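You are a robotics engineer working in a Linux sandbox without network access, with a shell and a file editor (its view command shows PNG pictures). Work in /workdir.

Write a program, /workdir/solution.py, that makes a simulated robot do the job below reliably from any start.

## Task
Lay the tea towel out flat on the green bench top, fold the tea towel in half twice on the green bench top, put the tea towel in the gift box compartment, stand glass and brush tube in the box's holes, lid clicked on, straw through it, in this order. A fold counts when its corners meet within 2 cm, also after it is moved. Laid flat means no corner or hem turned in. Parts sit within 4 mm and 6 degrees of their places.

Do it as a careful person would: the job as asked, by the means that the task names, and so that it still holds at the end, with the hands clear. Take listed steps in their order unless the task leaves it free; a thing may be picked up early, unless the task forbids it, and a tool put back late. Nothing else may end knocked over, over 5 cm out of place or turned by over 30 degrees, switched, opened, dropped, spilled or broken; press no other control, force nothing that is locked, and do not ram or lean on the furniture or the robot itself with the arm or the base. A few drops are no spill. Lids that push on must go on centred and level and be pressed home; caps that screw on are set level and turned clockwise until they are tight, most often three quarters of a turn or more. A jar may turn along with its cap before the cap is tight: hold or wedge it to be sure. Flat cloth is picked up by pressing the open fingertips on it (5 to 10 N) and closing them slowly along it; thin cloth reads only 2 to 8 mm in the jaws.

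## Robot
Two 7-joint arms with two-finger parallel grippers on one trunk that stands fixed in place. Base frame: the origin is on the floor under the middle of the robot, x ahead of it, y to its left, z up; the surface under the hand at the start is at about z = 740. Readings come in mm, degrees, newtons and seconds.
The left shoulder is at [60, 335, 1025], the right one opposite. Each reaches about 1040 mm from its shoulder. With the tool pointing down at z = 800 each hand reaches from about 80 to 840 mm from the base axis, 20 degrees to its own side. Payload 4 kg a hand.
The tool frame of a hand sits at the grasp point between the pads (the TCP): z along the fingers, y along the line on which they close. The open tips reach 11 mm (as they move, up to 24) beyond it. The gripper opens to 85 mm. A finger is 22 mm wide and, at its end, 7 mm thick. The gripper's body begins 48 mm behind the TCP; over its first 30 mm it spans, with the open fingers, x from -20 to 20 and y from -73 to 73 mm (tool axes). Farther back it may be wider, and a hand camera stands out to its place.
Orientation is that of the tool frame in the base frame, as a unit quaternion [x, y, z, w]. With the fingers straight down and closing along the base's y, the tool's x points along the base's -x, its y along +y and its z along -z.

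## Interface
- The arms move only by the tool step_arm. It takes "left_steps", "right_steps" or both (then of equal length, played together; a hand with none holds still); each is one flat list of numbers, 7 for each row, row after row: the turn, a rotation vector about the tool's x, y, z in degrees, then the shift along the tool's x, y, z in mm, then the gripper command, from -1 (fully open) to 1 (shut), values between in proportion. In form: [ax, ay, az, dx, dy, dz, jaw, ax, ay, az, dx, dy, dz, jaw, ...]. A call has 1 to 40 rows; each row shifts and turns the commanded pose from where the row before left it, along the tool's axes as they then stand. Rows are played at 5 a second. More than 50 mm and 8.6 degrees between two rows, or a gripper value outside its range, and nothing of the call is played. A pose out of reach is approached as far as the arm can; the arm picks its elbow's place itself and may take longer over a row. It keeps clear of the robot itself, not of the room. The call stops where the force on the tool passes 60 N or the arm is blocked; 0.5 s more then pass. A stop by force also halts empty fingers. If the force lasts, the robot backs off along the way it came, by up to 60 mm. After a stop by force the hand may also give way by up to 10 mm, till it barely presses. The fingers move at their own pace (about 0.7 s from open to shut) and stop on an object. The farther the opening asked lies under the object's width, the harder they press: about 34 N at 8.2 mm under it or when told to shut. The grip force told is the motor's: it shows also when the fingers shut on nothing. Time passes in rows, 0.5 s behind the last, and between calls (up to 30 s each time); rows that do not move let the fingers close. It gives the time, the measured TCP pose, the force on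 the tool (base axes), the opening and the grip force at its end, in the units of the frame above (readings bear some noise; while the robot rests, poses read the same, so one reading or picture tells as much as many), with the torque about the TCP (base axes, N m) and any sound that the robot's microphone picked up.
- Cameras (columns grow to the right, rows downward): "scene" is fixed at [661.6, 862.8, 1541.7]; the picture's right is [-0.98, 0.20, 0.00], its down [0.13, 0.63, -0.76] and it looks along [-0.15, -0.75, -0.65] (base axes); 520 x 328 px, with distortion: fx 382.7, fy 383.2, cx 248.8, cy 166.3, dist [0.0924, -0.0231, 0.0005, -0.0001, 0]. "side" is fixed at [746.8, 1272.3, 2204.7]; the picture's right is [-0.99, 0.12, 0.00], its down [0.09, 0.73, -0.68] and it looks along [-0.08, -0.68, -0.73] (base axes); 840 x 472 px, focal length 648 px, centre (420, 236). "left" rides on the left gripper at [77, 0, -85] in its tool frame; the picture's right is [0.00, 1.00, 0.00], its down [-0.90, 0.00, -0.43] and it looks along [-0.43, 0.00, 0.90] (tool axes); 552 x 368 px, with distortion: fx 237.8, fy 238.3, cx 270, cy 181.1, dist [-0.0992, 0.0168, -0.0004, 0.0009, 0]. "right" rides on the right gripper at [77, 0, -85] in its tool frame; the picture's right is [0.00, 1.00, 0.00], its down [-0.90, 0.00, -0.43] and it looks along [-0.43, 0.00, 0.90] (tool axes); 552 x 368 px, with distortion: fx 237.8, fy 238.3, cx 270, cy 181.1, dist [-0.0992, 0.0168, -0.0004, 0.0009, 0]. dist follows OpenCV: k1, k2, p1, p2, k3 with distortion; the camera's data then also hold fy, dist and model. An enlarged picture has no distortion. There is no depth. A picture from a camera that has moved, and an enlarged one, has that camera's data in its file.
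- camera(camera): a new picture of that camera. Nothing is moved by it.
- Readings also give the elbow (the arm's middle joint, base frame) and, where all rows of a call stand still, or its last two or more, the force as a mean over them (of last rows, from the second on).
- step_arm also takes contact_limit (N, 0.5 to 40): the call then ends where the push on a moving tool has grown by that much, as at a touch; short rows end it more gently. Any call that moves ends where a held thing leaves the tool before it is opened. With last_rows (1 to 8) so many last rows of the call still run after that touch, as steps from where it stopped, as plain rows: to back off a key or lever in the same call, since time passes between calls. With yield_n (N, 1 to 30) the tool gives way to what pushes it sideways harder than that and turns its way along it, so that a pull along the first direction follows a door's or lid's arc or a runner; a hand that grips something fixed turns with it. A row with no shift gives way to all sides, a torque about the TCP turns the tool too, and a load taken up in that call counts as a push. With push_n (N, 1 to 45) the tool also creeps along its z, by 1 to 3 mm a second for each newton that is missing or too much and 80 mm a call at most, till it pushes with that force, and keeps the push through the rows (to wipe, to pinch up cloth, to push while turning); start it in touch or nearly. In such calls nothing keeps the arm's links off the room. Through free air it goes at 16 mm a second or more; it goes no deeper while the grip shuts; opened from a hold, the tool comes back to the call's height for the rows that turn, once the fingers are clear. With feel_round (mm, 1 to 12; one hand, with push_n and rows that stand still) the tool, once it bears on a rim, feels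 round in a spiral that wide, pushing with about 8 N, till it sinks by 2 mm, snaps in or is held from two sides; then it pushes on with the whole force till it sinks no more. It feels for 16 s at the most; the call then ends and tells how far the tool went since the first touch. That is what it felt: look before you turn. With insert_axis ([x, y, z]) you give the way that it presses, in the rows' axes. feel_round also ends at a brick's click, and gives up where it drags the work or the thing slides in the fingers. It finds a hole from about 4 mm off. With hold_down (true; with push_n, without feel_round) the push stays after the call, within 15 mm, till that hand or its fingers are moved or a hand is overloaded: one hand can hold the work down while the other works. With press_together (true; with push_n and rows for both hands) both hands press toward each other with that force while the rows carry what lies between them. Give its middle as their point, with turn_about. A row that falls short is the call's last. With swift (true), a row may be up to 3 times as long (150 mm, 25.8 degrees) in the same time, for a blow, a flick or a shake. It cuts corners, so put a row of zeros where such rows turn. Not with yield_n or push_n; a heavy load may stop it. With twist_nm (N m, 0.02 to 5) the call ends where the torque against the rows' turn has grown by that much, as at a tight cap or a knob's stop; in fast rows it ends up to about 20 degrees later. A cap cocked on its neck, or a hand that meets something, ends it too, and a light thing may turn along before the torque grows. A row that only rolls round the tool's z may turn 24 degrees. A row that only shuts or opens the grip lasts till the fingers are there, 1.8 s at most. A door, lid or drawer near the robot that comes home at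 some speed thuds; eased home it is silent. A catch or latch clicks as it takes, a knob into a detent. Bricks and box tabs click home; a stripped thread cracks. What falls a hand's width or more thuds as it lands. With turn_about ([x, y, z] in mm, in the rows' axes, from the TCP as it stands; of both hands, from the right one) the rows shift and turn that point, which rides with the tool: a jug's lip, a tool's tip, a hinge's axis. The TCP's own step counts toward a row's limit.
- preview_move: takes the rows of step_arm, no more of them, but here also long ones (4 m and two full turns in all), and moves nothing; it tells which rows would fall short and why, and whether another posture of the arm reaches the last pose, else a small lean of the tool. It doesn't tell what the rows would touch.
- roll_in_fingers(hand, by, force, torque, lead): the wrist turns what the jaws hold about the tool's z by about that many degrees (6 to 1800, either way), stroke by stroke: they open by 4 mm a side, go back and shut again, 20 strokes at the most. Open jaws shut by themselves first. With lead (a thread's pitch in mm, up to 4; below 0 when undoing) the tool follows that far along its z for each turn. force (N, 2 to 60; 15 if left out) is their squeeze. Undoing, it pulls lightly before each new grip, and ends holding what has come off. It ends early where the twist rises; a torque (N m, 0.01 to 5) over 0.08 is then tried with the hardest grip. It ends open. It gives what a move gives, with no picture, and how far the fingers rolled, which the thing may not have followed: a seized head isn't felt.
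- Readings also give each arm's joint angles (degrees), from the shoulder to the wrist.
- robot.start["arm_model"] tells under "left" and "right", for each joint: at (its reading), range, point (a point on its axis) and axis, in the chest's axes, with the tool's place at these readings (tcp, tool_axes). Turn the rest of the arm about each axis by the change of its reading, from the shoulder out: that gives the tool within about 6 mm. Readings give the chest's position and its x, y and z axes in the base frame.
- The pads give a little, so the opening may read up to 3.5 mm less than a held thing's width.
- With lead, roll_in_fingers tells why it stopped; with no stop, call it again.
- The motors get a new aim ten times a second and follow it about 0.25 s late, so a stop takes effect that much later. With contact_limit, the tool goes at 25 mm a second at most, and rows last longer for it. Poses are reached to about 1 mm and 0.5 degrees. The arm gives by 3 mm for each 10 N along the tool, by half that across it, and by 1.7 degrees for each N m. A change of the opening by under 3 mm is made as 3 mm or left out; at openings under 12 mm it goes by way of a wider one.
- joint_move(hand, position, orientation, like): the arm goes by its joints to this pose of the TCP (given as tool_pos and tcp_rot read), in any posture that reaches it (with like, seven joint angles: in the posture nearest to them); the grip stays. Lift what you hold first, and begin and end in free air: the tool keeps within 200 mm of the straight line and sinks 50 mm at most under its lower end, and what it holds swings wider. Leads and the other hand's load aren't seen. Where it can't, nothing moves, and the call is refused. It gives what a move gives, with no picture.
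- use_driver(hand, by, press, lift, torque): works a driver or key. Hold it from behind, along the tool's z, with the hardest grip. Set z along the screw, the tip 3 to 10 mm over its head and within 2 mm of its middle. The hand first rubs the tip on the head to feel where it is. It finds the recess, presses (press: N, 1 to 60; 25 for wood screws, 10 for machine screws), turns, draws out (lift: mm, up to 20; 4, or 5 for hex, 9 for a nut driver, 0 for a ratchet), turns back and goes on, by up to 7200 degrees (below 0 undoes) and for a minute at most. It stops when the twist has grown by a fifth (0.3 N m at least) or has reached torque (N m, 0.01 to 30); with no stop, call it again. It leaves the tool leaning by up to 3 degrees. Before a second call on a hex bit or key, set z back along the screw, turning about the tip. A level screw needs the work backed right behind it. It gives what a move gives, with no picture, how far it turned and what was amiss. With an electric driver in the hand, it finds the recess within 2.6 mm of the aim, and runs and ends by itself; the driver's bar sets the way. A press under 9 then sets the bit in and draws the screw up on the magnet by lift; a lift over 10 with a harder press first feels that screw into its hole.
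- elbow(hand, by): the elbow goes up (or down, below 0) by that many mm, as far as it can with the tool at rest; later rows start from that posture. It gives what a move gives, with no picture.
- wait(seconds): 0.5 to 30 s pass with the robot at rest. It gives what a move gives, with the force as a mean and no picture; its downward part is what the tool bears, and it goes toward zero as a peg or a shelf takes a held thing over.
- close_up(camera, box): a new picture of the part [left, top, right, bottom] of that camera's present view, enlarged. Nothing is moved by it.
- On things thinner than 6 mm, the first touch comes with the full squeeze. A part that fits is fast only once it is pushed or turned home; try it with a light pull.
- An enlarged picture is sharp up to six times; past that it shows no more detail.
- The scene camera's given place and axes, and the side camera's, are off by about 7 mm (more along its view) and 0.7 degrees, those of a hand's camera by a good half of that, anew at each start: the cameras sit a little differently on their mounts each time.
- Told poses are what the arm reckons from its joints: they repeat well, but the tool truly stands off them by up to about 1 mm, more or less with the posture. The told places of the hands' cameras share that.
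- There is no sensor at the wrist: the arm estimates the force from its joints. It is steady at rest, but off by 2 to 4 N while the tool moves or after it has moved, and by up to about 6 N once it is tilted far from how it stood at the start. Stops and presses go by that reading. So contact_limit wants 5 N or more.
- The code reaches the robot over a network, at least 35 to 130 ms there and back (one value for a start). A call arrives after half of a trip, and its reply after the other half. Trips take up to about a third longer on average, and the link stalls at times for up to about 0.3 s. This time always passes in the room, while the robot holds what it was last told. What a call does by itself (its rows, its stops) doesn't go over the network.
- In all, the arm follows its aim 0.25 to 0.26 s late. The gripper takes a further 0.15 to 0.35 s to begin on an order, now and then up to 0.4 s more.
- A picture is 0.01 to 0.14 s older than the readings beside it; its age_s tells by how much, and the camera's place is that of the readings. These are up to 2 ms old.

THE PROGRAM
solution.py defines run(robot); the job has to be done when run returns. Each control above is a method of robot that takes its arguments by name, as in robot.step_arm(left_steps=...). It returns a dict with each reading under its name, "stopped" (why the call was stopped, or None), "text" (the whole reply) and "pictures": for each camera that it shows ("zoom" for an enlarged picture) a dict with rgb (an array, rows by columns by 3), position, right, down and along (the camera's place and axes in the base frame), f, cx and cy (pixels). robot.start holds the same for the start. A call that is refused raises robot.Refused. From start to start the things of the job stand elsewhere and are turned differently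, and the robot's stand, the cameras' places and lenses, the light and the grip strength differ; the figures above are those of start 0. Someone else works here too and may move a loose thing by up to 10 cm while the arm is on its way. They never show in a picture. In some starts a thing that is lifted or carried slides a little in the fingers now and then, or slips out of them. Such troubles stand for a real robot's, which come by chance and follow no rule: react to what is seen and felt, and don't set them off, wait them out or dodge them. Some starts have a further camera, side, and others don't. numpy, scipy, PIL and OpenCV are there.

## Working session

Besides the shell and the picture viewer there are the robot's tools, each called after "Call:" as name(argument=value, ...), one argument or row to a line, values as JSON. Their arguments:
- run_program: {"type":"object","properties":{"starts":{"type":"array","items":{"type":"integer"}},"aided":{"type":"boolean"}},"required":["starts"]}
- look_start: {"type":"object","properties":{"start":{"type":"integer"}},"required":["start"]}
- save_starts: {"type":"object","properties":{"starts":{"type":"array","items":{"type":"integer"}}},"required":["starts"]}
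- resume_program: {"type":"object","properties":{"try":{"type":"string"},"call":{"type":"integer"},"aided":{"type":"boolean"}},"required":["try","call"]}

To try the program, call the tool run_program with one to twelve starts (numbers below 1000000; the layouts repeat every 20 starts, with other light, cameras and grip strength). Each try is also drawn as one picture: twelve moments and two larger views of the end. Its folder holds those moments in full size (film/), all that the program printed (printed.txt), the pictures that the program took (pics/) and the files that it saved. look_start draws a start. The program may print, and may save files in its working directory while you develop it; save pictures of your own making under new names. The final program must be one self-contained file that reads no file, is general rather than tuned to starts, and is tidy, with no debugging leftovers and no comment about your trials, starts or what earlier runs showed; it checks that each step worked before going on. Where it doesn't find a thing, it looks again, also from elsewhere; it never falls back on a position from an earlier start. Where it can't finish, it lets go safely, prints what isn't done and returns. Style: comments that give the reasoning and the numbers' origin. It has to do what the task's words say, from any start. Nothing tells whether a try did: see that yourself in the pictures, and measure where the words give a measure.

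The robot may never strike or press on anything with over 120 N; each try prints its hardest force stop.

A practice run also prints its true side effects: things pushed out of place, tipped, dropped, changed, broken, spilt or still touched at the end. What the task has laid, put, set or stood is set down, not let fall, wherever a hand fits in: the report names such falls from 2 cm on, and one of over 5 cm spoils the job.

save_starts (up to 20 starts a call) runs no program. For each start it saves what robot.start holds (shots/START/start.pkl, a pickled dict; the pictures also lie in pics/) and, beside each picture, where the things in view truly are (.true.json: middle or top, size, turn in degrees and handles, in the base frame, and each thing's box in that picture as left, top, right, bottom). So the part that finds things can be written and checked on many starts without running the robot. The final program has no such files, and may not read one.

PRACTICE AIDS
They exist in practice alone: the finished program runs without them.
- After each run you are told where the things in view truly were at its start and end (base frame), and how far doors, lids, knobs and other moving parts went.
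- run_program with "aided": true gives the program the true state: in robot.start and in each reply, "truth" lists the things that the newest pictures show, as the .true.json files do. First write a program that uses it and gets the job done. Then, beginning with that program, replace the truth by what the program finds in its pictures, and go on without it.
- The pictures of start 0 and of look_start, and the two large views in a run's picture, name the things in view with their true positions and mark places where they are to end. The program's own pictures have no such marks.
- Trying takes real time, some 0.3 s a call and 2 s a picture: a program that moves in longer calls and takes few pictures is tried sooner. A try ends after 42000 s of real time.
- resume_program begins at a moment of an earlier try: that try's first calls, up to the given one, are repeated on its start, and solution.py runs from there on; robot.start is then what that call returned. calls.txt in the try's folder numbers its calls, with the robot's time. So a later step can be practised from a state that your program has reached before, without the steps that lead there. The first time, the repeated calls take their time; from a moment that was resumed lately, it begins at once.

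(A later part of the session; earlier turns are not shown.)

Call:
run_program(
  starts=[0,1,2,3,4,5,7,9,11,12,14,16],
  aided=true,
)

```text
start 0: the program ran to its end; ended at 657 s after 261 calls; force stops 0; side effects: none; picture: runs/027_start0/film.png
truly, at the start (base frame, mm): tea towel middle [381.0, 438.0, 765.0], its own corners [[478.0, 547.0, 762.0], [465.0, 467.0, 747.0], [316.0, 411.0, 777.0], [357.0, 493.0, 779.0]], 17% lying open; green bench top top [630.0, 230.0, 740.0], turned 90.0 degrees; gift box compartment top [529.0, -76.0, 744.0], turned -94.0 degrees; gift box middle [531.0, -40.0, 760.0], turned -94.0 degrees; gift glass middle [297.0, -28.0, 801.0], turned 91.0 degrees; short steel straw middle [298.0, -98.0, 822.0], turned 91.0 degrees; green brush tube middle [299.0, -154.0, 801.0], turned 91.0 degrees; dark gift lid middle [295.0, 54.0, 753.0], turned 91.0 degrees; narrow parts tray middle [297.0, -46.0, 754.0], turned -89.0 degrees
truly, at the end (base frame, mm): tea towel middle [430.0, 405.0, 741.0], its own corners [[576.0, 183.0, 746.0], [280.0, 193.0, 742.0], [282.0, 622.0, 745.0], [562.0, 603.0, 741.0]], 100% lying open; green bench top top [630.0, 230.0, 740.0], turned 90.0 degrees; gift box compartment top [529.0, -76.0, 744.0], turned -94.0 degrees; gift box middle [531.0, -40.0, 760.0], turned -94.0 degrees; gift glass middle [297.0, -28.0, 801.0], turned 91.0 degrees; short steel straw middle [298.0, -98.0, 822.0], turned 91.0 degrees; green brush tube middle [299.0, -154.0, 801.0], turned 91.0 degrees; dark gift lid middle [295.0, 54.0, 753.0], turned 91.0 degrees

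start 1: the program ran to its end; ended at 833 s after 357 calls; force stops 0; side effects: none; picture: runs/027_start1/film.png
truly, at the start (base frame, mm): tea towel middle [424.0, 399.0, 760.0], its own corners [[540.0, 507.0, 751.0], [529.0, 403.0, 754.0], [305.0, 335.0, 741.0], [460.0, 445.0, 791.0]], 23% lying open; green bench top top [630.0, 230.0, 740.0], turned 90.0 degrees; gift box compartment top [624.0, -17.0, 744.0], turned 0.0 degrees; gift box middle [588.0, -17.0, 760.0], turned 0.0 degrees; gift glass middle [314.0, -31.0, 801.0], turned 89.0 degrees; short steel straw middle [313.0, -101.0, 822.0], turned 89.0 degrees; green brush tube middle [312.0, -157.0, 801.0], turned 89.0 degrees; dark gift lid middle [314.0, 51.0, 753.0], turned 89.0 degrees; narrow parts tray middle [313.0, -49.0, 754.0], turned -91.0 degrees
truly, at the end (base frame, mm): tea towel middle [610.0, -25.0, 750.0], its own corners [[541.0, 72.0, 752.0], [539.0, 61.0, 767.0], [544.0, 88.0, 745.0], [546.0, 86.0, 749.0]], 25% lying open; green bench top top [630.0, 230.0, 740.0], turned 90.0 degrees; gift box compartment top [624.0, -17.0, 744.0], turned 0.0 degrees; gift box middle [588.0, -17.0, 760.0], turned 0.0 degrees; gift glass middle [314.0, -31.0, 801.0], turned 89.0 degrees; short steel straw middle [313.0, -101.0, 822.0], turned 89.0 degrees; green brush tube middle [312.0, -157.0, 801.0], turned 89.0 degrees; dark gift lid middle [314.0, 51.0, 753.0], turned 89.0 degrees; narrow parts tray middle [313.0, -49.0, 754.0], turned -91.0 degrees

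start 2: the program ran to its end; ended at 637 s after 275 calls; force stops 0; side effects: gift towel is still touched; picture: runs/027_start2/film.png
truly, at the start (base frame, mm): tea towel middle [440.0, 440.0, 765.0], its own corners [[537.0, 543.0, 748.0], [520.0, 448.0, 742.0], [348.0, 357.0, 741.0], [416.0, 488.0, 788.0]], 19% lying open; green bench top top [630.0, 280.0, 740.0], turned 90.0 degrees; gift box compartment top [649.0, 102.0, 744.0], turned 43.0 degrees; gift box middle [623.0, 77.0, 760.0], turned 43.0 degrees; gift glass middle [305.0, 35.0, 801.0], turned 87.0 degrees; short steel straw middle [301.0, -35.0, 822.0], turned 87.0 degrees; green brush tube middle [299.0, -91.0, 801.0], turned 87.0 degrees; dark gift lid middle [309.0, 117.0, 753.0], turned 87.0 degrees; narrow parts tray middle [304.0, 17.0, 754.0], turned -93.0 degrees
truly, at the end (base frame, mm): tea towel middle [549.0, 639.0, 751.0], its own corners [[542.0, 429.0, 743.0], [354.0, 555.0, 741.0], [712.0, 677.0, 741.0], [722.0, 810.0, 788.0]], 54% lying open; green bench top top [630.0, 280.0, 740.0], turned 90.0 degrees; gift box compartment top [649.0, 102.0, 744.0], turned 43.0 degrees; gift box middle [623.0, 77.0, 760.0], turned 43.0 degrees; gift glass middle [305.0, 35.0, 801.0], turned 87.0 degrees; short steel straw middle [301.0, -35.0, 822.0], turned 87.0 degrees; green brush tube middle [299.0, -91.0, 801.0], turned 87.0 degrees; dark gift lid middle [309.0, 117.0, 753.0], turned 87.0 degrees

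start 3: the program ran to its end; ended at 522 s after 181 calls; force stops 0; side effects: none; picture: runs/027_start3/film.png
truly, at the start (base frame, mm): tea towel middle [375.0, 412.0, 762.0], its own corners [[497.0, 489.0, 753.0], [481.0, 415.0, 741.0], [270.0, 330.0, 741.0], [430.0, 448.0, 788.0]], 24% lying open; green bench top top [630.0, 230.0, 740.0], turned 90.0 degrees; gift box compartment top [601.0, 103.0, 744.0], turned 103.0 degrees; gift box middle [609.0, 68.0, 760.0], turned 103.0 degrees; gift glass middle [291.0, -44.0, 801.0], turned 90.0 degrees; short steel straw middle [291.0, -114.0, 822.0], turned 90.0 degrees; green brush tube middle [291.0, -170.0, 801.0], turned 90.0 degrees; dark gift lid middle [291.0, 38.0, 753.0], turned 90.0 degrees; narrow parts tray middle [291.0, -62.0, 754.0], turned -90.0 degrees
truly, at the end (base frame, mm): tea towel middle [432.0, 515.0, 741.0], its own corners [[578.0, 293.0, 746.0], [281.0, 299.0, 741.0], [286.0, 734.0, 741.0], [565.0, 713.0, 741.0]], 100% lying open; green bench top top [630.0, 230.0, 740.0], turned 90.0 degrees; gift box compartment top [601.0, 103.0, 744.0], turned 103.0 degrees; gift box middle [609.0, 68.0, 760.0], turned 103.0 degrees; gift glass middle [291.0, -44.0, 801.0], turned 90.0 degrees; short steel straw middle [291.0, -114.0, 822.0], turned 90.0 degrees; green brush tube middle [291.0, -170.0, 801.0], turned 90.0 degrees; dark gift lid middle [291.0, 38.0, 753.0], turned 90.0 degrees

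start 4: the program ran to its end; ended at 638 s after 259 calls; force stops 0; side effects: none; picture: runs/027_start4/film.png
truly, at the start (base frame, mm): tea towel middle [502.0, 482.0, 760.0], its own corners [[609.0, 583.0, 765.0], [577.0, 494.0, 743.0], [408.0, 396.0, 741.0], [581.0, 525.0, 775.0]], 22% lying open; green bench top top [680.0, 280.0, 740.0], turned 90.0 degrees; gift box compartment top [653.0, -5.0, 744.0], turned -71.0 degrees; gift box middle [641.0, 29.0, 760.0], turned -71.0 degrees; gift glass middle [366.0, -46.0, 801.0], turned 89.0 degrees; short steel straw middle [365.0, -117.0, 822.0], turned 89.0 degrees; green brush tube middle [364.0, -172.0, 801.0], turned 89.0 degrees; dark gift lid middle [368.0, 35.0, 753.0], turned 89.0 degrees; narrow parts tray middle [366.0, -64.0, 754.0], turned -91.0 degrees
truly, at the end (base frame, mm): tea towel middle [478.0, 493.0, 742.0], its own corners [[628.0, 275.0, 746.0], [338.0, 279.0, 743.0], [330.0, 704.0, 741.0], [603.0, 692.0, 741.0]], 99% lying open; green bench top top [680.0, 280.0, 740.0], turned 90.0 degrees; gift box compartment top [653.0, -5.0, 744.0], turned -71.0 degrees; gift box middle [641.0, 29.0, 760.0], turned -71.0 degrees; gift glass middle [366.0, -46.0, 801.0], turned 89.0 degrees; short steel straw middle [365.0, -117.0, 822.0], turned 89.0 degrees; green brush tube middle [364.0, -172.0, 801.0], turned 89.0 degrees; dark gift lid middle [368.0, 35.0, 753.0], turned 89.0 degrees

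start 5: the program ran to its end; ended at 503 s after 201 calls; force stops 0; side effects: none; picture: runs/027_start5/film.png
truly, at the start (base frame, mm): tea towel middle [401.0, 485.0, 760.0], its own corners [[481.0, 603.0, 755.0], [504.0, 536.0, 747.0], [357.0, 334.0, 741.0], [393.0, 563.0, 741.0]], 23% lying open; green bench top top [630.0, 280.0, 740.0], turned 90.0 degrees; gift box compartment top [575.0, -30.0, 744.0], turned -92.0 degrees; gift box middle [576.0, 6.0, 760.0], turned -92.0 degrees; gift glass middle [306.0, -34.0, 801.0], turned 86.0 degrees; short steel straw middle [301.0, -104.0, 822.0], turned 86.0 degrees; green brush tube middle [297.0, -160.0, 801.0], turned 86.0 degrees; dark gift lid middle [312.0, 47.0, 753.0], turned 86.0 degrees; narrow parts tray middle [305.0, -52.0, 754.0], turned -94.0 degrees
truly, at the end (base frame, mm): tea towel middle [429.0, 424.0, 742.0], its own corners [[286.0, 625.0, 758.0], [525.0, 603.0, 741.0], [581.0, 207.0, 741.0], [303.0, 233.0, 741.0]], 95% lying open; green bench top top [630.0, 280.0, 740.0], turned 90.0 degrees; gift box compartment top [575.0, -30.0, 744.0], turned -92.0 degrees; gift box middle [576.0, 6.0, 760.0], turned -92.0 degrees; gift glass middle [306.0, -34.0, 801.0], turned 86.0 degrees; short steel straw middle [301.0, -104.0, 822.0], turned 86.0 degrees; green brush tube middle [297.0, -160.0, 801.0], turned 86.0 degrees; dark gift lid middle [312.0, 47.0, 753.0], turned 86.0 degrees

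start 7: the program ran to its end; ended at 666 s after 282 calls; force stops 0; side effects: none; picture: runs/027_start7/film.png
truly, at the start (base frame, mm): tea towel middle [439.0, 398.0, 762.0], its own corners [[551.0, 497.0, 757.0], [521.0, 408.0, 741.0], [362.0, 295.0, 741.0], [399.0, 457.0, 781.0]], 20% lying open; green bench top top [630.0, 230.0, 740.0], turned 90.0 degrees; gift box compartment top [587.0, -70.0, 744.0], turned -82.0 degrees; gift box middle [582.0, -35.0, 760.0], turned -82.0 degrees; gift glass middle [300.0, -34.0, 801.0], turned 89.0 degrees; short steel straw middle [299.0, -104.0, 822.0], turned 89.0 degrees; green brush tube middle [297.0, -160.0, 801.0], turned 89.0 degrees; dark gift lid middle [302.0, 48.0, 753.0], turned 89.0 degrees; narrow parts tray middle [300.0, -52.0, 754.0], turned -91.0 degrees
truly, at the end (base frame, mm): tea towel middle [433.0, 413.0, 743.0], its own corners [[293.0, 630.0, 741.0], [576.0, 613.0, 753.0], [563.0, 189.0, 745.0], [333.0, 226.0, 741.0]], 90% lying open; green bench top top [630.0, 230.0, 740.0], turned 90.0 degrees; gift box compartment top [587.0, -70.0, 744.0], turned -82.0 degrees; gift box middle [582.0, -35.0, 760.0], turned -82.0 degrees; gift glass middle [300.0, -34.0, 801.0], turned 89.0 degrees; short steel straw middle [299.0, -104.0, 822.0], turned 89.0 degrees; green brush tube middle [297.0, -160.0, 801.0], turned 89.0 degrees; dark gift lid middle [302.0, 48.0, 753.0], turned 89.0 degrees

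start 9: the program ran to its end; ended at 689 s after 306 calls; force stops 0; side effects: none; picture: runs/027_start9/film.png
truly, at the start (base frame, mm): tea towel middle [489.0, 417.0, 761.0], its own corners [[629.0, 481.0, 751.0], [611.0, 406.0, 741.0], [372.0, 345.0, 741.0], [468.0, 497.0, 754.0]], 23% lying open; green bench top top [630.0, 230.0, 740.0], turned 90.0 degrees; gift box compartment top [547.0, 77.0, 744.0], turned 93.0 degrees; gift box middle [549.0, 41.0, 760.0], turned 93.0 degrees; gift glass middle [324.0, -96.0, 801.0], turned 90.0 degrees; short steel straw middle [325.0, -166.0, 822.0], turned 90.0 degrees; green brush tube middle [325.0, -222.0, 801.0], turned 90.0 degrees; dark gift lid middle [324.0, -14.0, 753.0], turned 90.0 degrees; narrow parts tray middle [324.0, -114.0, 754.0], turned -90.0 degrees
truly, at the end (base frame, mm): tea towel middle [555.0, 72.0, 750.0], its own corners [[481.0, 139.0, 765.0], [456.0, 126.0, 773.0], [448.0, 149.0, 746.0], [452.0, 155.0, 745.0]], 26% lying open; green bench top top [630.0, 230.0, 740.0], turned 90.0 degrees; gift box compartment top [547.0, 77.0, 744.0], turned 93.0 degrees; gift box middle [549.0, 41.0, 760.0], turned 93.0 degrees; gift glass middle [324.0, -96.0, 801.0], turned 90.0 degrees; short steel straw middle [325.0, -166.0, 822.0], turned 90.0 degrees; green brush tube middle [325.0, -222.0, 801.0], turned 90.0 degrees; dark gift lid middle [324.0, -14.0, 753.0], turned 90.0 degrees; narrow parts tray middle [324.0, -114.0, 754.0], turned -90.0 degrees

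start 11: the program ran to its end; ended at 866 s after 372 calls; force stops 0; side effects: none; picture: runs/027_start11/film.png
truly, at the start (base frame, mm): tea towel middle [402.0, 439.0, 764.0], its own corners [[496.0, 541.0, 749.0], [497.0, 487.0, 749.0], [367.0, 382.0, 820.0], [454.0, 518.0, 778.0]], 20% lying open; green bench top top [630.0, 230.0, 740.0], turned 90.0 degrees; gift box compartment top [594.0, 78.0, 744.0], turned 114.0 degrees; gift box middle [609.0, 45.0, 760.0], turned 114.0 degrees; gift glass middle [300.0, -78.0, 801.0], turned 92.0 degrees; short steel straw middle [302.0, -148.0, 822.0], turned 92.0 degrees; green brush tube middle [305.0, -204.0, 801.0], turned 92.0 degrees; dark gift lid middle [297.0, 4.0, 753.0], turned 92.0 degrees; narrow parts tray middle [300.0, -96.0, 754.0], turned -88.0 degrees
truly, at the end (base frame, mm): tea towel middle [596.0, 639.0, 750.0], its own corners [[722.0, 802.0, 745.0], [718.0, 823.0, 769.0], [399.0, 570.0, 743.0], [439.0, 482.0, 741.0]], 42% lying open; green bench top top [630.0, 230.0, 740.0], turned 90.0 degrees; gift box compartment top [594.0, 78.0, 744.0], turned 114.0 degrees; gift box middle [609.0, 45.0, 760.0], turned 114.0 degrees; gift glass middle [300.0, -78.0, 801.0], turned 92.0 degrees; short steel straw middle [302.0, -148.0, 822.0], turned 92.0 degrees; green brush tube middle [305.0, -204.0, 801.0], turned 92.0 degrees; dark gift lid middle [297.0, 4.0, 753.0], turned 92.0 degrees

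start 12: the program ran to its end; ended at 582 s after 266 calls; force stops 0; side effects: none; picture: runs/027_start12/film.png
truly, at the start (base frame, mm): tea towel middle [459.0, 380.0, 762.0], its own corners [[592.0, 455.0, 757.0], [560.0, 374.0, 743.0], [359.0, 328.0, 741.0], [433.0, 436.0, 763.0]], 23% lying open; green bench top top [630.0, 230.0, 740.0], turned 90.0 degrees; gift box compartment top [568.0, -44.0, 744.0], turned -72.0 degrees; gift box middle [557.0, -10.0, 760.0], turned -72.0 degrees; gift glass middle [297.0, -73.0, 801.0], turned 92.0 degrees; short steel straw middle [299.0, -143.0, 822.0], turned 92.0 degrees; green brush tube middle [302.0, -199.0, 801.0], turned 92.0 degrees; dark gift lid middle [293.0, 9.0, 753.0], turned 92.0 degrees; narrow parts tray middle [297.0, -91.0, 754.0], turned -88.0 degrees
truly, at the end (base frame, mm): tea towel middle [580.0, -34.0, 748.0], its own corners [[463.0, 7.0, 745.0], [465.0, 2.0, 747.0], [457.0, -4.0, 747.0], [462.0, -8.0, 749.0]], 26% lying open; green bench top top [630.0, 230.0, 740.0], turned 90.0 degrees; gift box compartment top [568.0, -44.0, 744.0], turned -72.0 degrees; gift box middle [557.0, -10.0, 760.0], turned -72.0 degrees; gift glass middle [297.0, -73.0, 801.0], turned 92.0 degrees; short steel straw middle [299.0, -143.0, 822.0], turned 92.0 degrees; green brush tube middle [302.0, -199.0, 801.0], turned 92.0 degrees; dark gift lid middle [293.0, 9.0, 753.0], turned 92.0 degrees; narrow parts tray middle [297.0, -91.0, 754.0], turned -88.0 degrees

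start 14: the program ran to its end; ended at 747 s after 315 calls; force stops 0; side effects: none; picture: runs/027_start14/film.png
truly, at the start (base frame, mm): tea towel middle [418.0, 414.0, 763.0], its own corners [[509.0, 533.0, 757.0], [511.0, 452.0, 741.0], [336.0, 317.0, 741.0], [471.0, 474.0, 782.0]], 22% lying open; green bench top top [630.0, 230.0, 740.0], turned 90.0 degrees; gift box compartment top [565.0, 40.0, 744.0], turned 114.0 degrees; gift box middle [580.0, 7.0, 760.0], turned 114.0 degrees; gift glass middle [306.0, -44.0, 801.0], turned 96.0 degrees; short steel straw middle [313.0, -114.0, 822.0], turned 96.0 degrees; green brush tube middle [319.0, -169.0, 801.0], turned 96.0 degrees; dark gift lid middle [297.0, 37.0, 753.0], turned 96.0 degrees; narrow parts tray middle [308.0, -62.0, 754.0], turned -84.0 degrees
truly, at the end (base frame, mm): tea towel middle [567.0, 48.0, 750.0], its own corners [[442.0, 75.0, 745.0], [449.0, 69.0, 748.0], [443.0, 58.0, 751.0], [452.0, 56.0, 759.0]], 27% lying open; green bench top top [630.0, 230.0, 740.0], turned 90.0 degrees; gift box compartment top [565.0, 40.0, 744.0], turned 114.0 degrees; gift box middle [580.0, 7.0, 760.0], turned 114.0 degrees; gift glass middle [306.0, -44.0, 801.0], turned 96.0 degrees; short steel straw middle [313.0, -114.0, 822.0], turned 96.0 degrees; green brush tube middle [319.0, -169.0, 801.0], turned 96.0 degrees; dark gift lid middle [297.0, 37.0, 753.0], turned 96.0 degrees; narrow parts tray middle [308.0, -62.0, 754.0], turned -84.0 degrees

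start 16: the program ran to its end; ended at 447 s after 196 calls; force stops 0; side effects: none; picture: runs/027_start16/film.png
truly, at the start (base frame, mm): tea towel middle [469.0, 420.0, 760.0], its own corners [[582.0, 521.0, 766.0], [568.0, 446.0, 750.0], [395.0, 293.0, 741.0], [496.0, 473.0, 776.0]], 23% lying open; green bench top top [630.0, 230.0, 740.0], turned 90.0 degrees; gift box compartment top [551.0, 123.0, 744.0], turned 86.0 degrees; gift box middle [549.0, 87.0, 760.0], turned 86.0 degrees; gift glass middle [299.0, -66.0, 801.0], turned 87.0 degrees; short steel straw middle [295.0, -135.0, 822.0], turned 87.0 degrees; green brush tube middle [292.0, -191.0, 801.0], turned 87.0 degrees; dark gift lid middle [304.0, 16.0, 753.0], turned 87.0 degrees; narrow parts tray middle [298.0, -84.0, 754.0], turned -93.0 degrees
truly, at the end (base frame, mm): tea towel middle [557.0, 130.0, 748.0], its own corners [[463.0, 210.0, 749.0], [468.0, 215.0, 748.0], [461.0, 208.0, 757.0], [460.0, 210.0, 751.0]], 26% lying open; green bench top top [630.0, 230.0, 740.0], turned 90.0 degrees; gift box compartment top [551.0, 123.0, 744.0], turned 86.0 degrees; gift box middle [549.0, 87.0, 760.0], turned 86.0 degrees; gift glass middle [299.0, -66.0, 801.0], turned 87.0 degrees; short steel straw middle [295.0, -135.0, 822.0], turned 87.0 degrees; green brush tube middle [292.0, -191.0, 801.0], turned 87.0 degrees; dark gift lid middle [304.0, 16.0, 753.0], turned 87.0 degrees; narrow parts tray middle [298.0, -84.0, 754.0], turned -93.0 degrees
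```

```bash
cd /workdir; for s in 0 1 2 3 4 5; do echo "== $s"; grep -E "^(CYCLE|STATE|LONG|FOLD1|FOLD2|STACK|CLAMPED|HANG|LAID|BOX|FAILED|LOST|END)" runs/027_start$s/log.txt | sed 's/patches //; s/sides //; s/, / /g' | cut -c1-150; done
```

```text
== 0
CYCLE 0 {'loops': 9 'tilt': 15 'low': 1.5}
STATE 0.2 [0 146 0 168] [62 183 186 222] skew -89 []
LONG 511 [413.5 337.0]
STATE 1.0 [20 573 564 423] [270 438 294 432] skew 27 []
STATE 1.0 [180 594 562 384] [283 435 295 435] skew 23 ['ironed']
STATE 1.0 [461 510 387 456] [294 429 291 438] skew 7 []
STATE 1.0 [461 546 535 483] [294 435 294 439] skew 6 ['ironed']
FOLD1 15 446 155 [434 149 443 149] [618 546] [[0.0 -4.0 -2.0] [1.0 4.0 2.0]]
FOLD2 219 151 patch 573 ['max' 8 'xy' 8 [[4 0 3] [1 0 1] [-1 -1 6] [-4 0 4]]]
STACK [253. 643.] -34 222 154 ['max' 9 'xy' 9 [[-4 3 3] [-1 1 1] [1 -1 6] [3 -2 4]]]
STACK [198. 637.] -34 221 152 ['max' 13 'xy' 7 [[-3 2 -6] [0 2 -9] [0 -2 4] [2 -2 3]]]
CLAMPED w 4.8 ['max' 7 'xy' 7 [[-2 3 23] [1 1 20] [0 -2 24] [2 -3 21]]]
HANG w 4.1 ['max' 13 'xy' 13 [[-4 -4 271] [-3 -5 271] [3 6 269] [3 3 268]]]
LAID w 4.4 ['max' 13 'xy' 13 [[-4 -4 46] [-2 -4 46] [3 6 44] [3 2 43]]]
BOX ['max' 15 'xy' 14 [[-4 -5 9] [-1 -7 11] [1 7 5] [5 4 7]]]
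END 340.0 real 3019
CYCLE 1 {'loops': 9 'tilt': 35 'low': 1.5}
STATE 0.3 [0 0 0 0] [101 321 111 287] skew 3 []
LONG 417 [420.2 455.8]
STATE 0.4 [492 0 308 0] [137 450 129 337] skew 22 []
LONG 431 [489.0 383.1]
STATE 0.4 [501 0 299 0] [129 470 132 390] skew 54 []
LONG 500 [419.7 346.1]
STATE 1.0 [0 465 436 429] [297 438 290 417] skew 15 []
STATE 1.0 [0 486 459 398] [297 438 290 421] skew 17 ['ironed']
STATE 0.9 [522 263 173 0] [285 427 287 397] skew 52 []
STATE 1.0 [531 378 49 240] [292 415 282 419] skew 26 []
STATE 1.0 [571 463 402 279] [300 432 277 442] skew 14 ['ironed']
STATE 1.0 [573 369 441 294] [294 429 280 441] skew 22 []
FAILED the towel does not lie flat ['lay_flat']
END 657.2 real 5787
== 1
CYCLE 0 {'loops': 9 'tilt': 35 'low': 1.5}
STATE 0.2 [0 427 132 132] [95 293 0 289] skew -3 []
LONG 505 [368.8 381.5]
STATE 1.0 [373 501 546 371] [285 433 293 424] skew 21 []
STATE 1.0 [432 517 555 441] [294 435 297 435] skew 12 ['ironed']
FOLD1 35 442 153 [432 146 441 147] [607 580] [[-1.0 -5.0 -1.0] [2.0 4.0 2.0]]
FOLD2 216 152 patch 618 ['max' 15 'xy' 9 [[4 -2 2] [2 -2 1] [-2 2 15] [-4 2 7]]]
STACK [255. 638.] -35 219 154 ['max' 16 'xy' 9 [[-3 4 3] [-1 3 1] [1 -4 15] [2 -4 7]]]
STACK [194. 643.] -33 218 154 ['max' 21 'xy' 10 [[-2 5 -5] [0 4 -7] [0 -4 12] [2 -4 5]]]
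CLAMPED w 5.8 ['max' 10 'xy' 9 [[-2 4 23] [1 4 20] [0 -5 24] [2 -4 22]]]
HANG w 4.3 ['max' 11 'xy' 11 [[4 4 275] [4 4 273] [-4 -4 275] [-2 -4 271]]]
LAID w 4.3 ['max' 12 'xy' 11 [[4 4 50] [4 4 47] [-4 -4 50] [-3 -4 46]]]
BOX ['max' 21 'xy' 13 [[3 5 7] [1 7 5] [-2 -6 21] [-1 -5 11]]]
END 291.5 real 2642
CYCLE 1 {'loops': 9 'tilt': 15 'low': 1.5}
STATE 0.4 [231 551 0 0] [169 367 42 313] skew -99 []
LONG 448 [476.8 370.1]
STATE 0.3 [0 0 627 177] [83 426 69 446] skew -72 []
LONG 397 [509.0 410.0]
STATE 0.3 [0 276 83 0] [116 420 27 437] skew -2 []
LONG 408 [447.5 443.2]
STATE 0.3 [130 222 0 0] [69 431 7 416] skew -15 []
LONG 337 [510.1 480.9]
STATE 0.4 [0 542 0 0] [130 311 146 266] skew -23 []
LONG 454 [470.7 367.1]
STATE 0.4 [180 90 198 87] [31 465 270 405] skew 77 []
LONG 474 [362.1 434.6]
STATE 0.4 [119 141 528 247] [27 468 256 419] skew 40 []
LONG 478 [433.0 365.4]
STATE 1.0 [362 508 544 357] [282 440 291 421] skew -2 []
STATE 1.0 [461 522 569 479] [292 439 295 436] skew 3 ['ironed']
FOLD1 15 448 154 [444 135 438 146] [760 573] [[-9.0 1.0 -9.0] [0.0 0.0 3.0]]
FOLD2 218 158 patch 0 ['max' 31 'xy' 21 [[-3 1 6] [-12 2 23] [9 -1 1] [7 -1 3]]]
STACK [256. 649.] -37 220 159 ['max' 30 'xy' 22 [[2 -2 6] [8 -10 22] [-6 6 1] [-5 6 3]]]
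STACK [194. 642.] -33 220 158 ['max' 33 'xy' 21 [[2 -3 4] [8 -10 21] [-6 6 -4] [-5 6 1]]]
CLAMPED w 5.8 ['max' 19 'xy' 18 [[4 -2 22] [2 -11 24] [-2 7 22] [-2 7 25]]]
HANG w 4.3 ['max' 21 'xy' 21 [[-1 -4 269] [-9 -8 271] [5 6 275] [5 6 276]]]
LAID w 4.7 ['max' 21 'xy' 21 [[-2 -4 46] [-10 -8 49] [6 7 50] [6 6 52]]]
BOX ['max' 35 'xy' 27 [[-2 -5 12] [-4 -16 27] [2 11 5] [4 9 9]]]
END 832.4 real 7622
== 2
CYCLE 0 {'loops': 9 'tilt': 35 'low': 1.5}
STATE 0.2 [0 0 0 60] [70 168 153 292] skew -48 []
LONG 413 [471.6 469.5]
STATE 0.4 [0 0 0 99] [91 428 47 427] skew 30 []
LONG 426 [392.1 525.4]
STATE 0.4 [528 0 0 0] [74 413 16 457] skew 28 []
LONG 440 [437.9 460.2]
STATE 0.4 [506 177 382 389] [206 461 22 395] skew -38 []
LONG 493 [479.0 368.4]
STATE 1.0 [308 407 495 477] [277 435 296 418] skew 34 []
STATE 1.0 [472 447 432 544] [288 438 297 432] skew 14 ['ironed']
FOLD1 35 447 154 [437 146 447 149] [537 531] [[-2.0 0.0 -12.0] [11.0 15.0 16.0]]
FOLD2 217 150 patch 625 ['max' 17 'xy' 16 [[-1 1 17] [-6 -8 4] [5 3 2] [2 4 1]]]
STACK [256. 646.] -34 220 153 ['max' 17 'xy' 15 [[1 -3 17] [9 4 4] [-6 1 2] [-4 -1 1]]]
STACK [198. 637.] -33 219 152 ['max' 19 'xy' 14 [[0 -3 12] [9 3 1] [-5 0 -5] [-4 -1 -6]]]
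CLAMPED w 4.8 ['max' 9 'xy' 7 [[-2 -2 25] [4 1 19] [-2 1 23] [0 0 21]]]
HANG w 4.4 ['max' 8 'xy' 4 [[0 -2 273] [3 0 266] [-1 1 272] [-1 0 270]]]
LAID w 4.4 ['max' 8 'xy' 5 [[0 -2 48] [4 0 41] [-2 1 47] [-2 0 45]]]
BOX ['max' 10 'xy' 9 [[2 -2 13] [5 -1 11] [-4 2 11] [-4 0 8]]]
END 373.5 real 3371
CYCLE 1 {'loops': 9 'tilt': 15 'low': 1.5}
STATE 0.4 [0 495 0 0] [193 213 107 339] skew 39 []
LONG 468 [457.2 411.2]
STATE 0.5 [164 164 452 56] [13 492 282 420] skew 83 []
LONG 476 [353.5 495.3]
STATE 0.5 [0 0 506 175] [35 480 273 408] skew 69 []
LONG 473 [347.3 503.9]
STATE 0.5 [0 0 459 216] [5 478 277 426] skew 60 []
LONG 473 [332.9 526.7]
FAILED the arm does not reach its aim ['lay_flat' 'open_up' 'take' 'pinch' 'hover' 'move']
LOST Traceback (most recent call last):
== 3
CYCLE 0 {'loops': 9 'tilt': 15 'low': 1.5}
STATE 0.3 [0 486 0 0] [94 172 202 260] skew -49 []
LONG 441 [435.0 461.0]
STATE 0.3 [0 249 409 254] [163 454 30 350] skew -123 []
LONG 505 [444.6 375.7]
STATE 1.0 [247 477 481 301] [288 435 285 421] skew 39 []
STATE 1.0 [267 477 465 375] [289 432 285 429] skew 32 ['ironed']
STATE 1.0 [551 418 130 189] [294 415 270 439] skew 17 []
STATE 1.0 [573 454 432 236] [295 435 277 436] skew 22 ['ironed']
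STATE 1.0 [571 425 423 238] [291 430 274 440] skew 22 []
STATE 1.0 [562 441 418 256] [295 435 280 439] skew 19 ['ironed']
STATE 1.0 [582 407 420 245] [295 430 296 418] skew 27 []
FAILED the towel does not lie flat ['lay_flat']
END 295.3 real 2456
CYCLE 1 {'loops': 9 'tilt': 35 'low': 1.5}
STATE 1.0 [587 456 459 267] [297 435 299 418] skew 22 []
STATE 1.0 [582 479 456 263] [297 433 298 420] skew 24 ['ironed']
STATE 1.0 [605 371 423 288] [292 432 297 420] skew 25 []
STATE 1.0 [582 472 461 297] [297 433 299 420] skew 22 ['ironed']
STATE 1.0 [605 351 454 292] [292 430 296 418] skew 29 []
STATE 1.0 [569 445 420 306] [296 435 295 421] skew 19 ['ironed']
STATE 1.0 [587 380 384 299] [297 429 294 421] skew 23 []
STATE 1.0 [585 477 393 297] [297 435 294 421] skew 19 ['ironed']
STATE 1.0 [587 378 378 292] [294 432 291 420] skew 23 []
FAILED the towel does not lie flat ['lay_flat']
END 521.9 real 3740
== 4
CYCLE 0 {'loops': 9 'tilt': 15 'low': 1.5}
STATE 0.2 [0 447 0 231] [106 160 183 253] skew -80 []
LONG 483 [421.4 424.8]
STATE 0.4 [0 317 281 0] [66 457 185 313] skew 89 []
LONG 490 [546.8 343.8]
STATE 1.0 [373 551 553 342] [294 435 290 424] skew 25 []
STATE 1.0 [472 558 567 479] [290 435 296 436] skew 15 ['ironed']
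FOLD1 15 446 155 [435 146 444 147] [672 596] [[-2.0 -3.0 -4.0] [2.0 8.0 2.0]]
FOLD2 217 151 patch 636 ['max' 16 'xy' 12 [[5 0 9] [3 4 3] [-1 -1 18] [-6 -4 14]]]
STACK [302. 644.] -35 220 152 ['max' 15 'xy' 12 [[-4 3 9] [-4 0 3] [2 -1 17] [7 -1 13]]]
STACK [243. 646.] -34 220 152 ['max' 19 'xy' 12 [[-4 3 5] [-4 0 -2] [2 -2 16] [6 -1 12]]]
CLAMPED w 4.8 ['max' 9 'xy' 8 [[-2 3 23] [-2 1 21] [0 -2 24] [4 -1 20]]]
HANG w 4.4 ['max' 12 'xy' 11 [[-2 -4 274] [-2 -4 275] [0 6 270] [4 2 267]]]
LAID w 4.4 ['max' 13 'xy' 12 [[-3 -5 50] [-1 -4 50] [0 7 47] [3 3 43]]]
BOX ['max' 12 'xy' 12 [[-3 -4 7] [1 -4 9] [-3 7 5] [4 2 7]]]
END 347.3 real 3375
CYCLE 1 {'loops': 9 'tilt': 35 'low': 1.5}
STATE 0.4 [510 0 0 186] [195 328 114 229] skew -19 []
LONG 488 [459.7 390.0]
STATE 1.0 [425 443 461 263] [292 433 274 409] skew 31 []
STATE 1.0 [544 486 443 261] [295 433 272 420] skew 33 ['ironed']
STATE 1.0 [526 366 263 265] [288 414 267 435] skew 16 []
STATE 1.0 [564 429 427 276] [295 427 291 417] skew 30 ['ironed']
STATE 1.0 [562 362 243 294] [291 420 289 418] skew 25 []
STATE 1.0 [594 499 486 317] [295 435 297 417] skew 26 ['ironed']
STATE 1.0 [560 387 299 288] [289 423 271 438] skew 21 []
STATE 1.0 [616 490 454 317] [297 432 277 439] skew 20 ['ironed']
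FAILED the towel does not lie flat ['lay_flat']
END 637.9 real 5890
== 5
CYCLE 0 {'loops': 9 'tilt': 35 'low': 1.5}
STATE 0.2 [427 108 18 288] [209 188 96 231] skew 105 []
LONG 493 [449.2 362.5]
STATE 0.4 [0 0 456 0] [28 502 166 382] skew 97 []
LONG 500 [405.3 385.1]
STATE 0.5 [495 177 85 405] [32 520 270 397] skew 85 []
LONG 487 [462.4 362.0]
STATE 0.4 [171 171 99 0] [11 523 204 430] skew 80 []
LONG 484 [423.8 391.5]
STATE 0.4 [202 121 423 110] [27 510 245 417] skew 70 []
LONG 467 [424.3 411.9]
STATE 0.4 [0 56 306 306] [131 499 3 462] skew -38 []
LONG 402 [488.4 444.9]
STATE 0.4 [0 0 2 2] [61 435 16 421] skew -8 []
LONG 423 [466.2 435.8]
STATE 0.4 [859 274 0 0] [87 427 55 432] skew -47 []
LONG 473 [428.6 401.2]
STATE 0.8 [252 254 474 0] [243 411 229 445] skew 83 []
FAILED the towel does not lie flat ['lay_flat']
END 503.1 real 4954
```

```bash
cd /workdir; for s in 7 9 11 12 14 16; do echo "== $s"; grep -E "^(CYCLE|STATE|LONG|FOLD1|FOLD2|CLAMPED|LAID|BOX|FAILED|LOST|END)" runs/027_start$s/log.txt | sed 's/patches //; s/sides //; s/, / /g' | cut -c1-150; done; grep -E "TEXT|SHORT|STOP|UNWIND" -h runs/027_*/log.txt | sed 's/[0-9.]\+/N/g' | cut -c1-110 | sort | uniq -c | sort -rn | head -20
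```

```text
== 7
CYCLE 0 {'loops': 9 'tilt': 35 'low': 1.5}
STATE 0.2 [0 0 623 533] [68 191 138 275] skew -62 []
LONG 422 [519.9 377.6]
STATE 0.4 [0 0 0 0] [148 393 1 444] skew 49 []
LONG 458 [539.5 328.7]
STATE 1.0 [261 357 477 465] [282 430 291 414] skew 18 []
STATE 1.0 [427 454 461 546] [294 436 294 417] skew 7 ['ironed']
FOLD1 35 443 156 [431 146 441 147] [526 526] [[0.0 -4.0 -2.0] [3.0 9.0 11.0]]
FOLD2 217 151 patch 627 ['max' 9 'xy' 9 [[-2 0 5] [-4 0 4] [5 0 2] [1 0 1]]]
CLAMPED w 4.8 ['max' 8 'xy' 8 [[0 -2 25] [2 -3 22] [-2 3 24] [0 1 21]]]
LAID w 4.3 ['max' 13 'xy' 13 [[2 6 48] [4 4 46] [-4 -6 51] [-2 -4 51]]]
BOX ['max' 14 'xy' 12 [[-2 7 6] [4 4 10] [-2 -5 11] [1 -5 12]]]
END 317.2 real 2727
CYCLE 1 {'loops': 9 'tilt': 15 'low': 1.5}
STATE 0.4 [501 0 0 81] [125 346 89 332] skew 12 []
LONG 418 [491.0 400.0]
STATE 0.5 [0 0 101 0] [181 386 121 433] skew 48 []
LONG 423 [466.9 411.2]
STATE 0.4 [729 402 146 146] [60 422 22 428] skew -6 []
LONG 418 [456.6 425.4]
STATE 0.3 [0 0 139 139] [53 439 28 419] skew -25 []
LONG 425 [474.2 403.2]
STATE 0.3 [522 209 155 155] [48 452 18 442] skew 0 []
LONG 413 [519.3 388.8]
STATE 0.4 [0 105 101 0] [95 409 83 399] skew 25 []
LONG 411 [421.2 466.6]
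STATE 0.3 [0 198 0 650] [87 436 65 360] skew -28 []
LONG 424 [546.7 362.8]
STATE 0.3 [0 135 270 63] [113 380 76 450] skew -26 []
LONG 430 [410.4 451.5]
STATE 0.4 [344 418 380 171] [155 444 58 394] skew 6 []
LONG 450 [471.9 373.6]
FAILED the towel does not lie flat ['lay_flat']
END 665.8 real 5894
== 9
CYCLE 0 {'loops': 9 'tilt': 35 'low': 1.5}
STATE 0.2 [0 0 0 0] [0 0 0 0] skew 0 []
LONG 440 [479.2 430.2]
STATE 0.5 [612 0 0 888] [121 446 47 459] skew 55 []
LONG 497 [506.9 349.7]
STATE 1.0 [384 564 504 432] [252 435 292 430] skew 28 []
STATE 1.0 [470 567 522 488] [258 430 297 432] skew 24 ['smoothed']
STATE 1.0 [418 560 537 490] [270 429 295 435] skew 17 ['smoothed' 'ironed']
STATE 1.0 [495 396 272 499] [283 423 289 436] skew 8 []
STATE 1.0 [481 569 517 497] [291 435 295 436] skew 4 ['ironed']
FOLD1 35 444 154 [429 143 441 143] [614 573] [[-2.0 -5.0 -1.0] [-2.0 4.0 1.0]]
FOLD2 219 152 patch 560 ['max' 14 'xy' 13 [[5 -4 2] [1 -1 1] [-2 1 5] [-5 5 5]]]
CLAMPED w 5.7 ['max' 14 'xy' 14 [[-2 7 23] [1 2 20] [0 -3 24] [1 -7 22]]]
LAID w 4.5 ['max' 21 'xy' 21 [[-6 -9 50] [-2 -6 49] [2 6 48] [6 8 47]]]
BOX ['max' 23 'xy' 20 [[-6 -10 16] [3 -6 17] [-2 10 5] [4 6 7]]]
END 378.8 real 2956
CYCLE 1 {'loops': 9 'tilt': 15 'low': 1.5}
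STATE 0.3 [587 0 4 0] [69 346 196 271] skew 105 []
LONG 462 [551.0 369.6]
STATE 0.6 [537 0 468 468] [127 446 14 496] skew 47 []
LONG 472 [420.2 434.5]
STATE 1.0 [499 447 405 481] [290 433 291 423] skew -6 []
STATE 1.0 [528 450 405 594] [288 435 297 424] skew -7 ['ironed']
FOLD1 15 441 157 [426 143 438 146] [472 454] [[-2.0 -5.0 -2.0] [0.0 1.0 2.0]]
FOLD2 218 167 patch 0 ['max' 24 'xy' 21 [[6 -8 1] [6 -8 3] [-6 7 7] [-6 10 13]]]
CLAMPED w 4.8 ['max' 22 'xy' 19 [[0 9 10] [0 10 12] [2 -9 20] [0 -9 23]]]
LAID w 3.6 ['max' 27 'xy' 27 [[12 -6 47] [-11 -12 45] [-2 6 49] [2 12 48]]]
BOX ['max' 41 'xy' 34 [[22 -3 25] [-3 -16 33] [-11 7 6] [-7 13 5]]]
END 688.4 real 5426
== 11
CYCLE 0 {'loops': 9 'tilt': 35 'low': 1.5}
STATE 0.2 [0 0 38 0] [157 202 180 105] skew 42 []
LONG 447 [508.4 403.4]
STATE 0.4 [0 0 13 13] [100 426 6 471] skew 41 []
LONG 479 [404.2 437.7]
STATE 1.0 [510 450 461 452] [292 435 291 418] skew 18 []
STATE 1.0 [535 481 452 515] [294 439 294 424] skew 12 ['ironed']
FOLD1 35 442 152 [437 143 438 147] [504 456] [[2.0 7.0 10.0] [3.0 -6.0 0.0]]
FOLD2 217 153 patch 686 ['max' 10 'xy' 10 [[-2 0 8] [-4 2 3] [6 0 2] [0 -2 1]]]
CLAMPED w 5.2 ['max' 12 'xy' 11 [[0 -3 24] [2 -4 21] [-4 5 23] [2 3 19]]]
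LAID w 4.3 ['max' 14 'xy' 14 [[0 6 46] [2 5 44] [-2 -4 50] [1 -8 47]]]
BOX ['max' 16 'xy' 15 [[-4 6 7] [4 5 11] [-4 -5 11] [4 -7 12]]]
END 312.6 real 2822
CYCLE 1 {'loops': 9 'tilt': 15 'low': 1.5}
STATE 0.4 [582 0 45 549] [202 359 83 299] skew -59 []
LONG 485 [393.8 437.8]
STATE 0.4 [11 297 398 393] [1 547 265 429] skew 119 []
LONG 514 [487.0 342.2]
STATE 0.5 [387 387 240 409] [25 536 270 408] skew 102 []
LONG 491 [530.0 345.4]
STATE 0.5 [405 405 256 335] [27 533 258 412] skew 90 []
LONG 488 [382.8 444.0]
STATE 0.5 [103 103 110 283] [1 536 267 429] skew 108 []
LONG 500 [545.9 329.1]
STATE 0.5 [886 285 283 375] [51 530 267 388] skew 70 []
LONG 511 [464.9 357.5]
STATE 0.5 [506 506 209 364] [28 539 277 408] skew 94 []
LONG 510 [584.8 306.0]
STATE 0.4 [315 315 144 119] [24 532 256 417] skew 81 []
LONG 425 [414.9 499.4]
STATE 0.4 [407 0 191 191] [94 456 13 430] skew -5 []
LONG 421 [440.6 481.6]
FAILED the towel does not lie flat ['lay_flat']
END 866.2 real 8612
== 12
CYCLE 0 {'loops': 9 'tilt': 15 'low': 1.5}
STATE 0.2 [283 0 0 110] [163 179 195 188] skew -121 []
LONG 498 [422.3 393.5]
STATE 1.0 [231 560 589 402] [290 435 288 423] skew 30 []
STATE 1.0 [447 562 578 517] [290 436 296 428] skew 15 ['ironed']
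FOLD1 15 447 156 [432 144 444 146] [663 580] [[-1.0 -7.0 -3.0] [-1.0 7.0 2.0]]
FOLD2 220 153 patch 708 ['max' 17 'xy' 16 [[8 1 3] [2 3 1] [-4 -2 14] [-8 -1 6]]]
CLAMPED w 4.8 ['max' 16 'xy' 14 [[-6 4 23] [-1 0 19] [2 -1 20] [6 -4 16]]]
LAID w 4.5 ['max' 16 'xy' 12 [[-3 -3 47] [-2 -5 46] [1 4 40] [5 5 36]]]
BOX ['max' 15 'xy' 15 [[-6 -4 8] [2 -4 16] [-2 4 5] [6 4 7]]]
END 292.0 real 2604
CYCLE 1 {'loops': 9 'tilt': 35 'low': 1.5}
STATE 0.4 [594 0 0 4] [104 368 87 335] skew 64 []
LONG 500 [399.7 405.7]
STATE 1.0 [256 492 492 243] [289 439 282 424] skew 21 []
STATE 1.0 [477 497 465 445] [292 441 292 433] skew 10 ['ironed']
FOLD1 35 449 155 [437 146 444 147] [549 526] [[0.0 -3.0 -3.0] [0.0 3.0 6.0]]
FOLD2 220 153 patch 735 ['max' 13 'xy' 13 [[-6 1 12] [-5 1 6] [7 -1 9] [3 0 6]]]
CLAMPED w 4.8 ['max' 13 'xy' 13 [[3 -4 21] [3 -5 19] [-5 5 22] [-2 4 20]]]
LAID w 4.5 ['max' 18 'xy' 17 [[4 9 40] [2 3 40] [-4 -6 47] [-2 -6 47]]]
BOX ['max' 16 'xy' 15 [[1 8 5] [3 3 7] [-5 -3 7] [0 -7 9]]]
END 582.2 real 5089
== 14
CYCLE 0 {'loops': 9 'tilt': 15 'low': 1.5}
STATE 0.2 [0 416 0 0] [111 150 201 240] skew -78 []
LONG 453 [468.2 419.9]
STATE 0.5 [0 463 101 101] [183 415 3 472] skew 53 []
LONG 462 [434.9 433.4]
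STATE 1.0 [434 544 542 357] [294 433 293 423] skew 15 []
STATE 1.0 [447 508 519 447] [294 432 294 431] skew 9 ['ironed']
FOLD1 15 444 155 [439 144 439 149] [616 549] [[-1.0 4.0 2.0] [4.0 -1.0 -3.0]]
FOLD2 217 151 patch 627 ['max' 9 'xy' 9 [[5 0 3] [2 1 1] [-3 0 8] [-4 0 5]]]
CLAMPED w 4.7 ['max' 9 'xy' 9 [[-3 4 24] [-1 2 22] [2 -4 23] [3 -3 22]]]
LAID w 4.3 ['max' 15 'xy' 15 [[-2 -6 47] [-1 -5 48] [2 8 42] [2 4 42]]]
BOX ['max' 15 'xy' 14 [[-4 -6 8] [0 -6 11] [0 8 5] [4 4 7]]]
END 328.2 real 2879
CYCLE 1 {'loops': 9 'tilt': 35 'low': 1.5}
STATE 0.4 [497 0 31 810] [220 382 34 323] skew -55 []
LONG 483 [350.4 484.4]
STATE 0.9 [74 461 461 0] [267 438 247 429] skew 44 []
STATE 1.0 [573 342 63 83] [291 418 246 440] skew 29 []
STATE 1.0 [576 405 445 2] [292 436 299 402] skew 41 ['ironed']
STATE 1.0 [558 360 373 0] [291 426 297 402] skew 40 []
STATE 1.0 [551 409 472 0] [293 435 304 403] skew 40 ['ironed']
STATE 1.0 [607 333 389 441] [289 429 294 435] skew 21 []
STATE 1.0 [573 414 497 535] [294 436 300 439] skew 12 ['ironed']
FOLD1 35 447 152 [438 146 446 150] [501 573] [[1.0 -2.0 -12.0] [3.0 7.0 3.0]]
FOLD2 219 152 patch 636 ['max' 12 'xy' 11 [[-1 3 11] [-6 1 8] [5 -1 9] [3 -2 1]]]
CLAMPED w 4.7 ['max' 13 'xy' 12 [[-2 -4 24] [4 -5 19] [-3 5 22] [1 4 19]]]
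LAID w 3.9 ['max' 14 'xy' 14 [[-1 8 48] [3 4 44] [-2 -5 50] [1 -6 47]]]
BOX ['max' 26 'xy' 21 [[-4 10 5] [2 4 8] [-4 -6 11] [6 -8 19]]]
END 747.0 real 6305
== 16
CYCLE 0 {'loops': 9 'tilt': 15 'low': 1.5}
STATE 0.2 [0 492 0 20] [99 182 221 249] skew -90 []
LONG 413 [486.2 456.2]
STATE 0.3 [0 555 108 108] [112 411 3 447] skew 32 []
LONG 437 [517.3 411.4]
STATE 0.6 [85 85 0 603] [28 403 163 468] skew -84 []
LONG 480 [412.7 427.0]
STATE 0.5 [236 236 234 540] [15 485 291 404] skew 90 []
LONG 381 [526.7 468.7]
STATE 0.3 [598 0 715 524] [86 369 80 417] skew -43 []
LONG 481 [463.5 391.0]
STATE 1.0 [429 618 501 344] [294 441 295 426] skew 0 []
STATE 1.0 [436 636 508 481] [292 439 298 435] skew -5 ['ironed']
FOLD1 15 444 157 [429 146 443 149] [623 596] [[-2.0 2.0 -7.0] [0.0 0.0 2.0]]
FOLD2 219 152 patch 720 ['max' 9 'xy' 7 [[1 -4 5] [-4 -1 6] [2 3 1] [2 3 3]]]
CLAMPED w 4.4 ['max' 7 'xy' 6 [[0 2 25] [4 -2 24] [-2 0 24] [-2 0 26]]]
LAID w 4.0 ['max' 13 'xy' 11 [[-2 -2 48] [6 6 45] [-2 -2 52] [-3 -1 52]]]
BOX ['max' 13 'xy' 10 [[0 -1 9] [5 4 8] [-2 -3 17] [-3 -1 11]]]
END 446.6 real 3663
      7   STOP stopped in row N (left hand): the held thing left the tool; the commanded pose is now the measured one
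      2   TEXT right hand out of reach, approached as far as the arm can: row N (row N: the arm would meet the other a
      1   SHORT [('right', array([N, N, N]), array([ N, -N, N, -N,    N,    N,   N]), [N, N, N, N, N, N, -N])]
      1   SHORT [('right', array([N, N, N]), array([ N,  N,  N, -N,   N,   N,   N]), [N, N, N, N, N, N, -N])]
```

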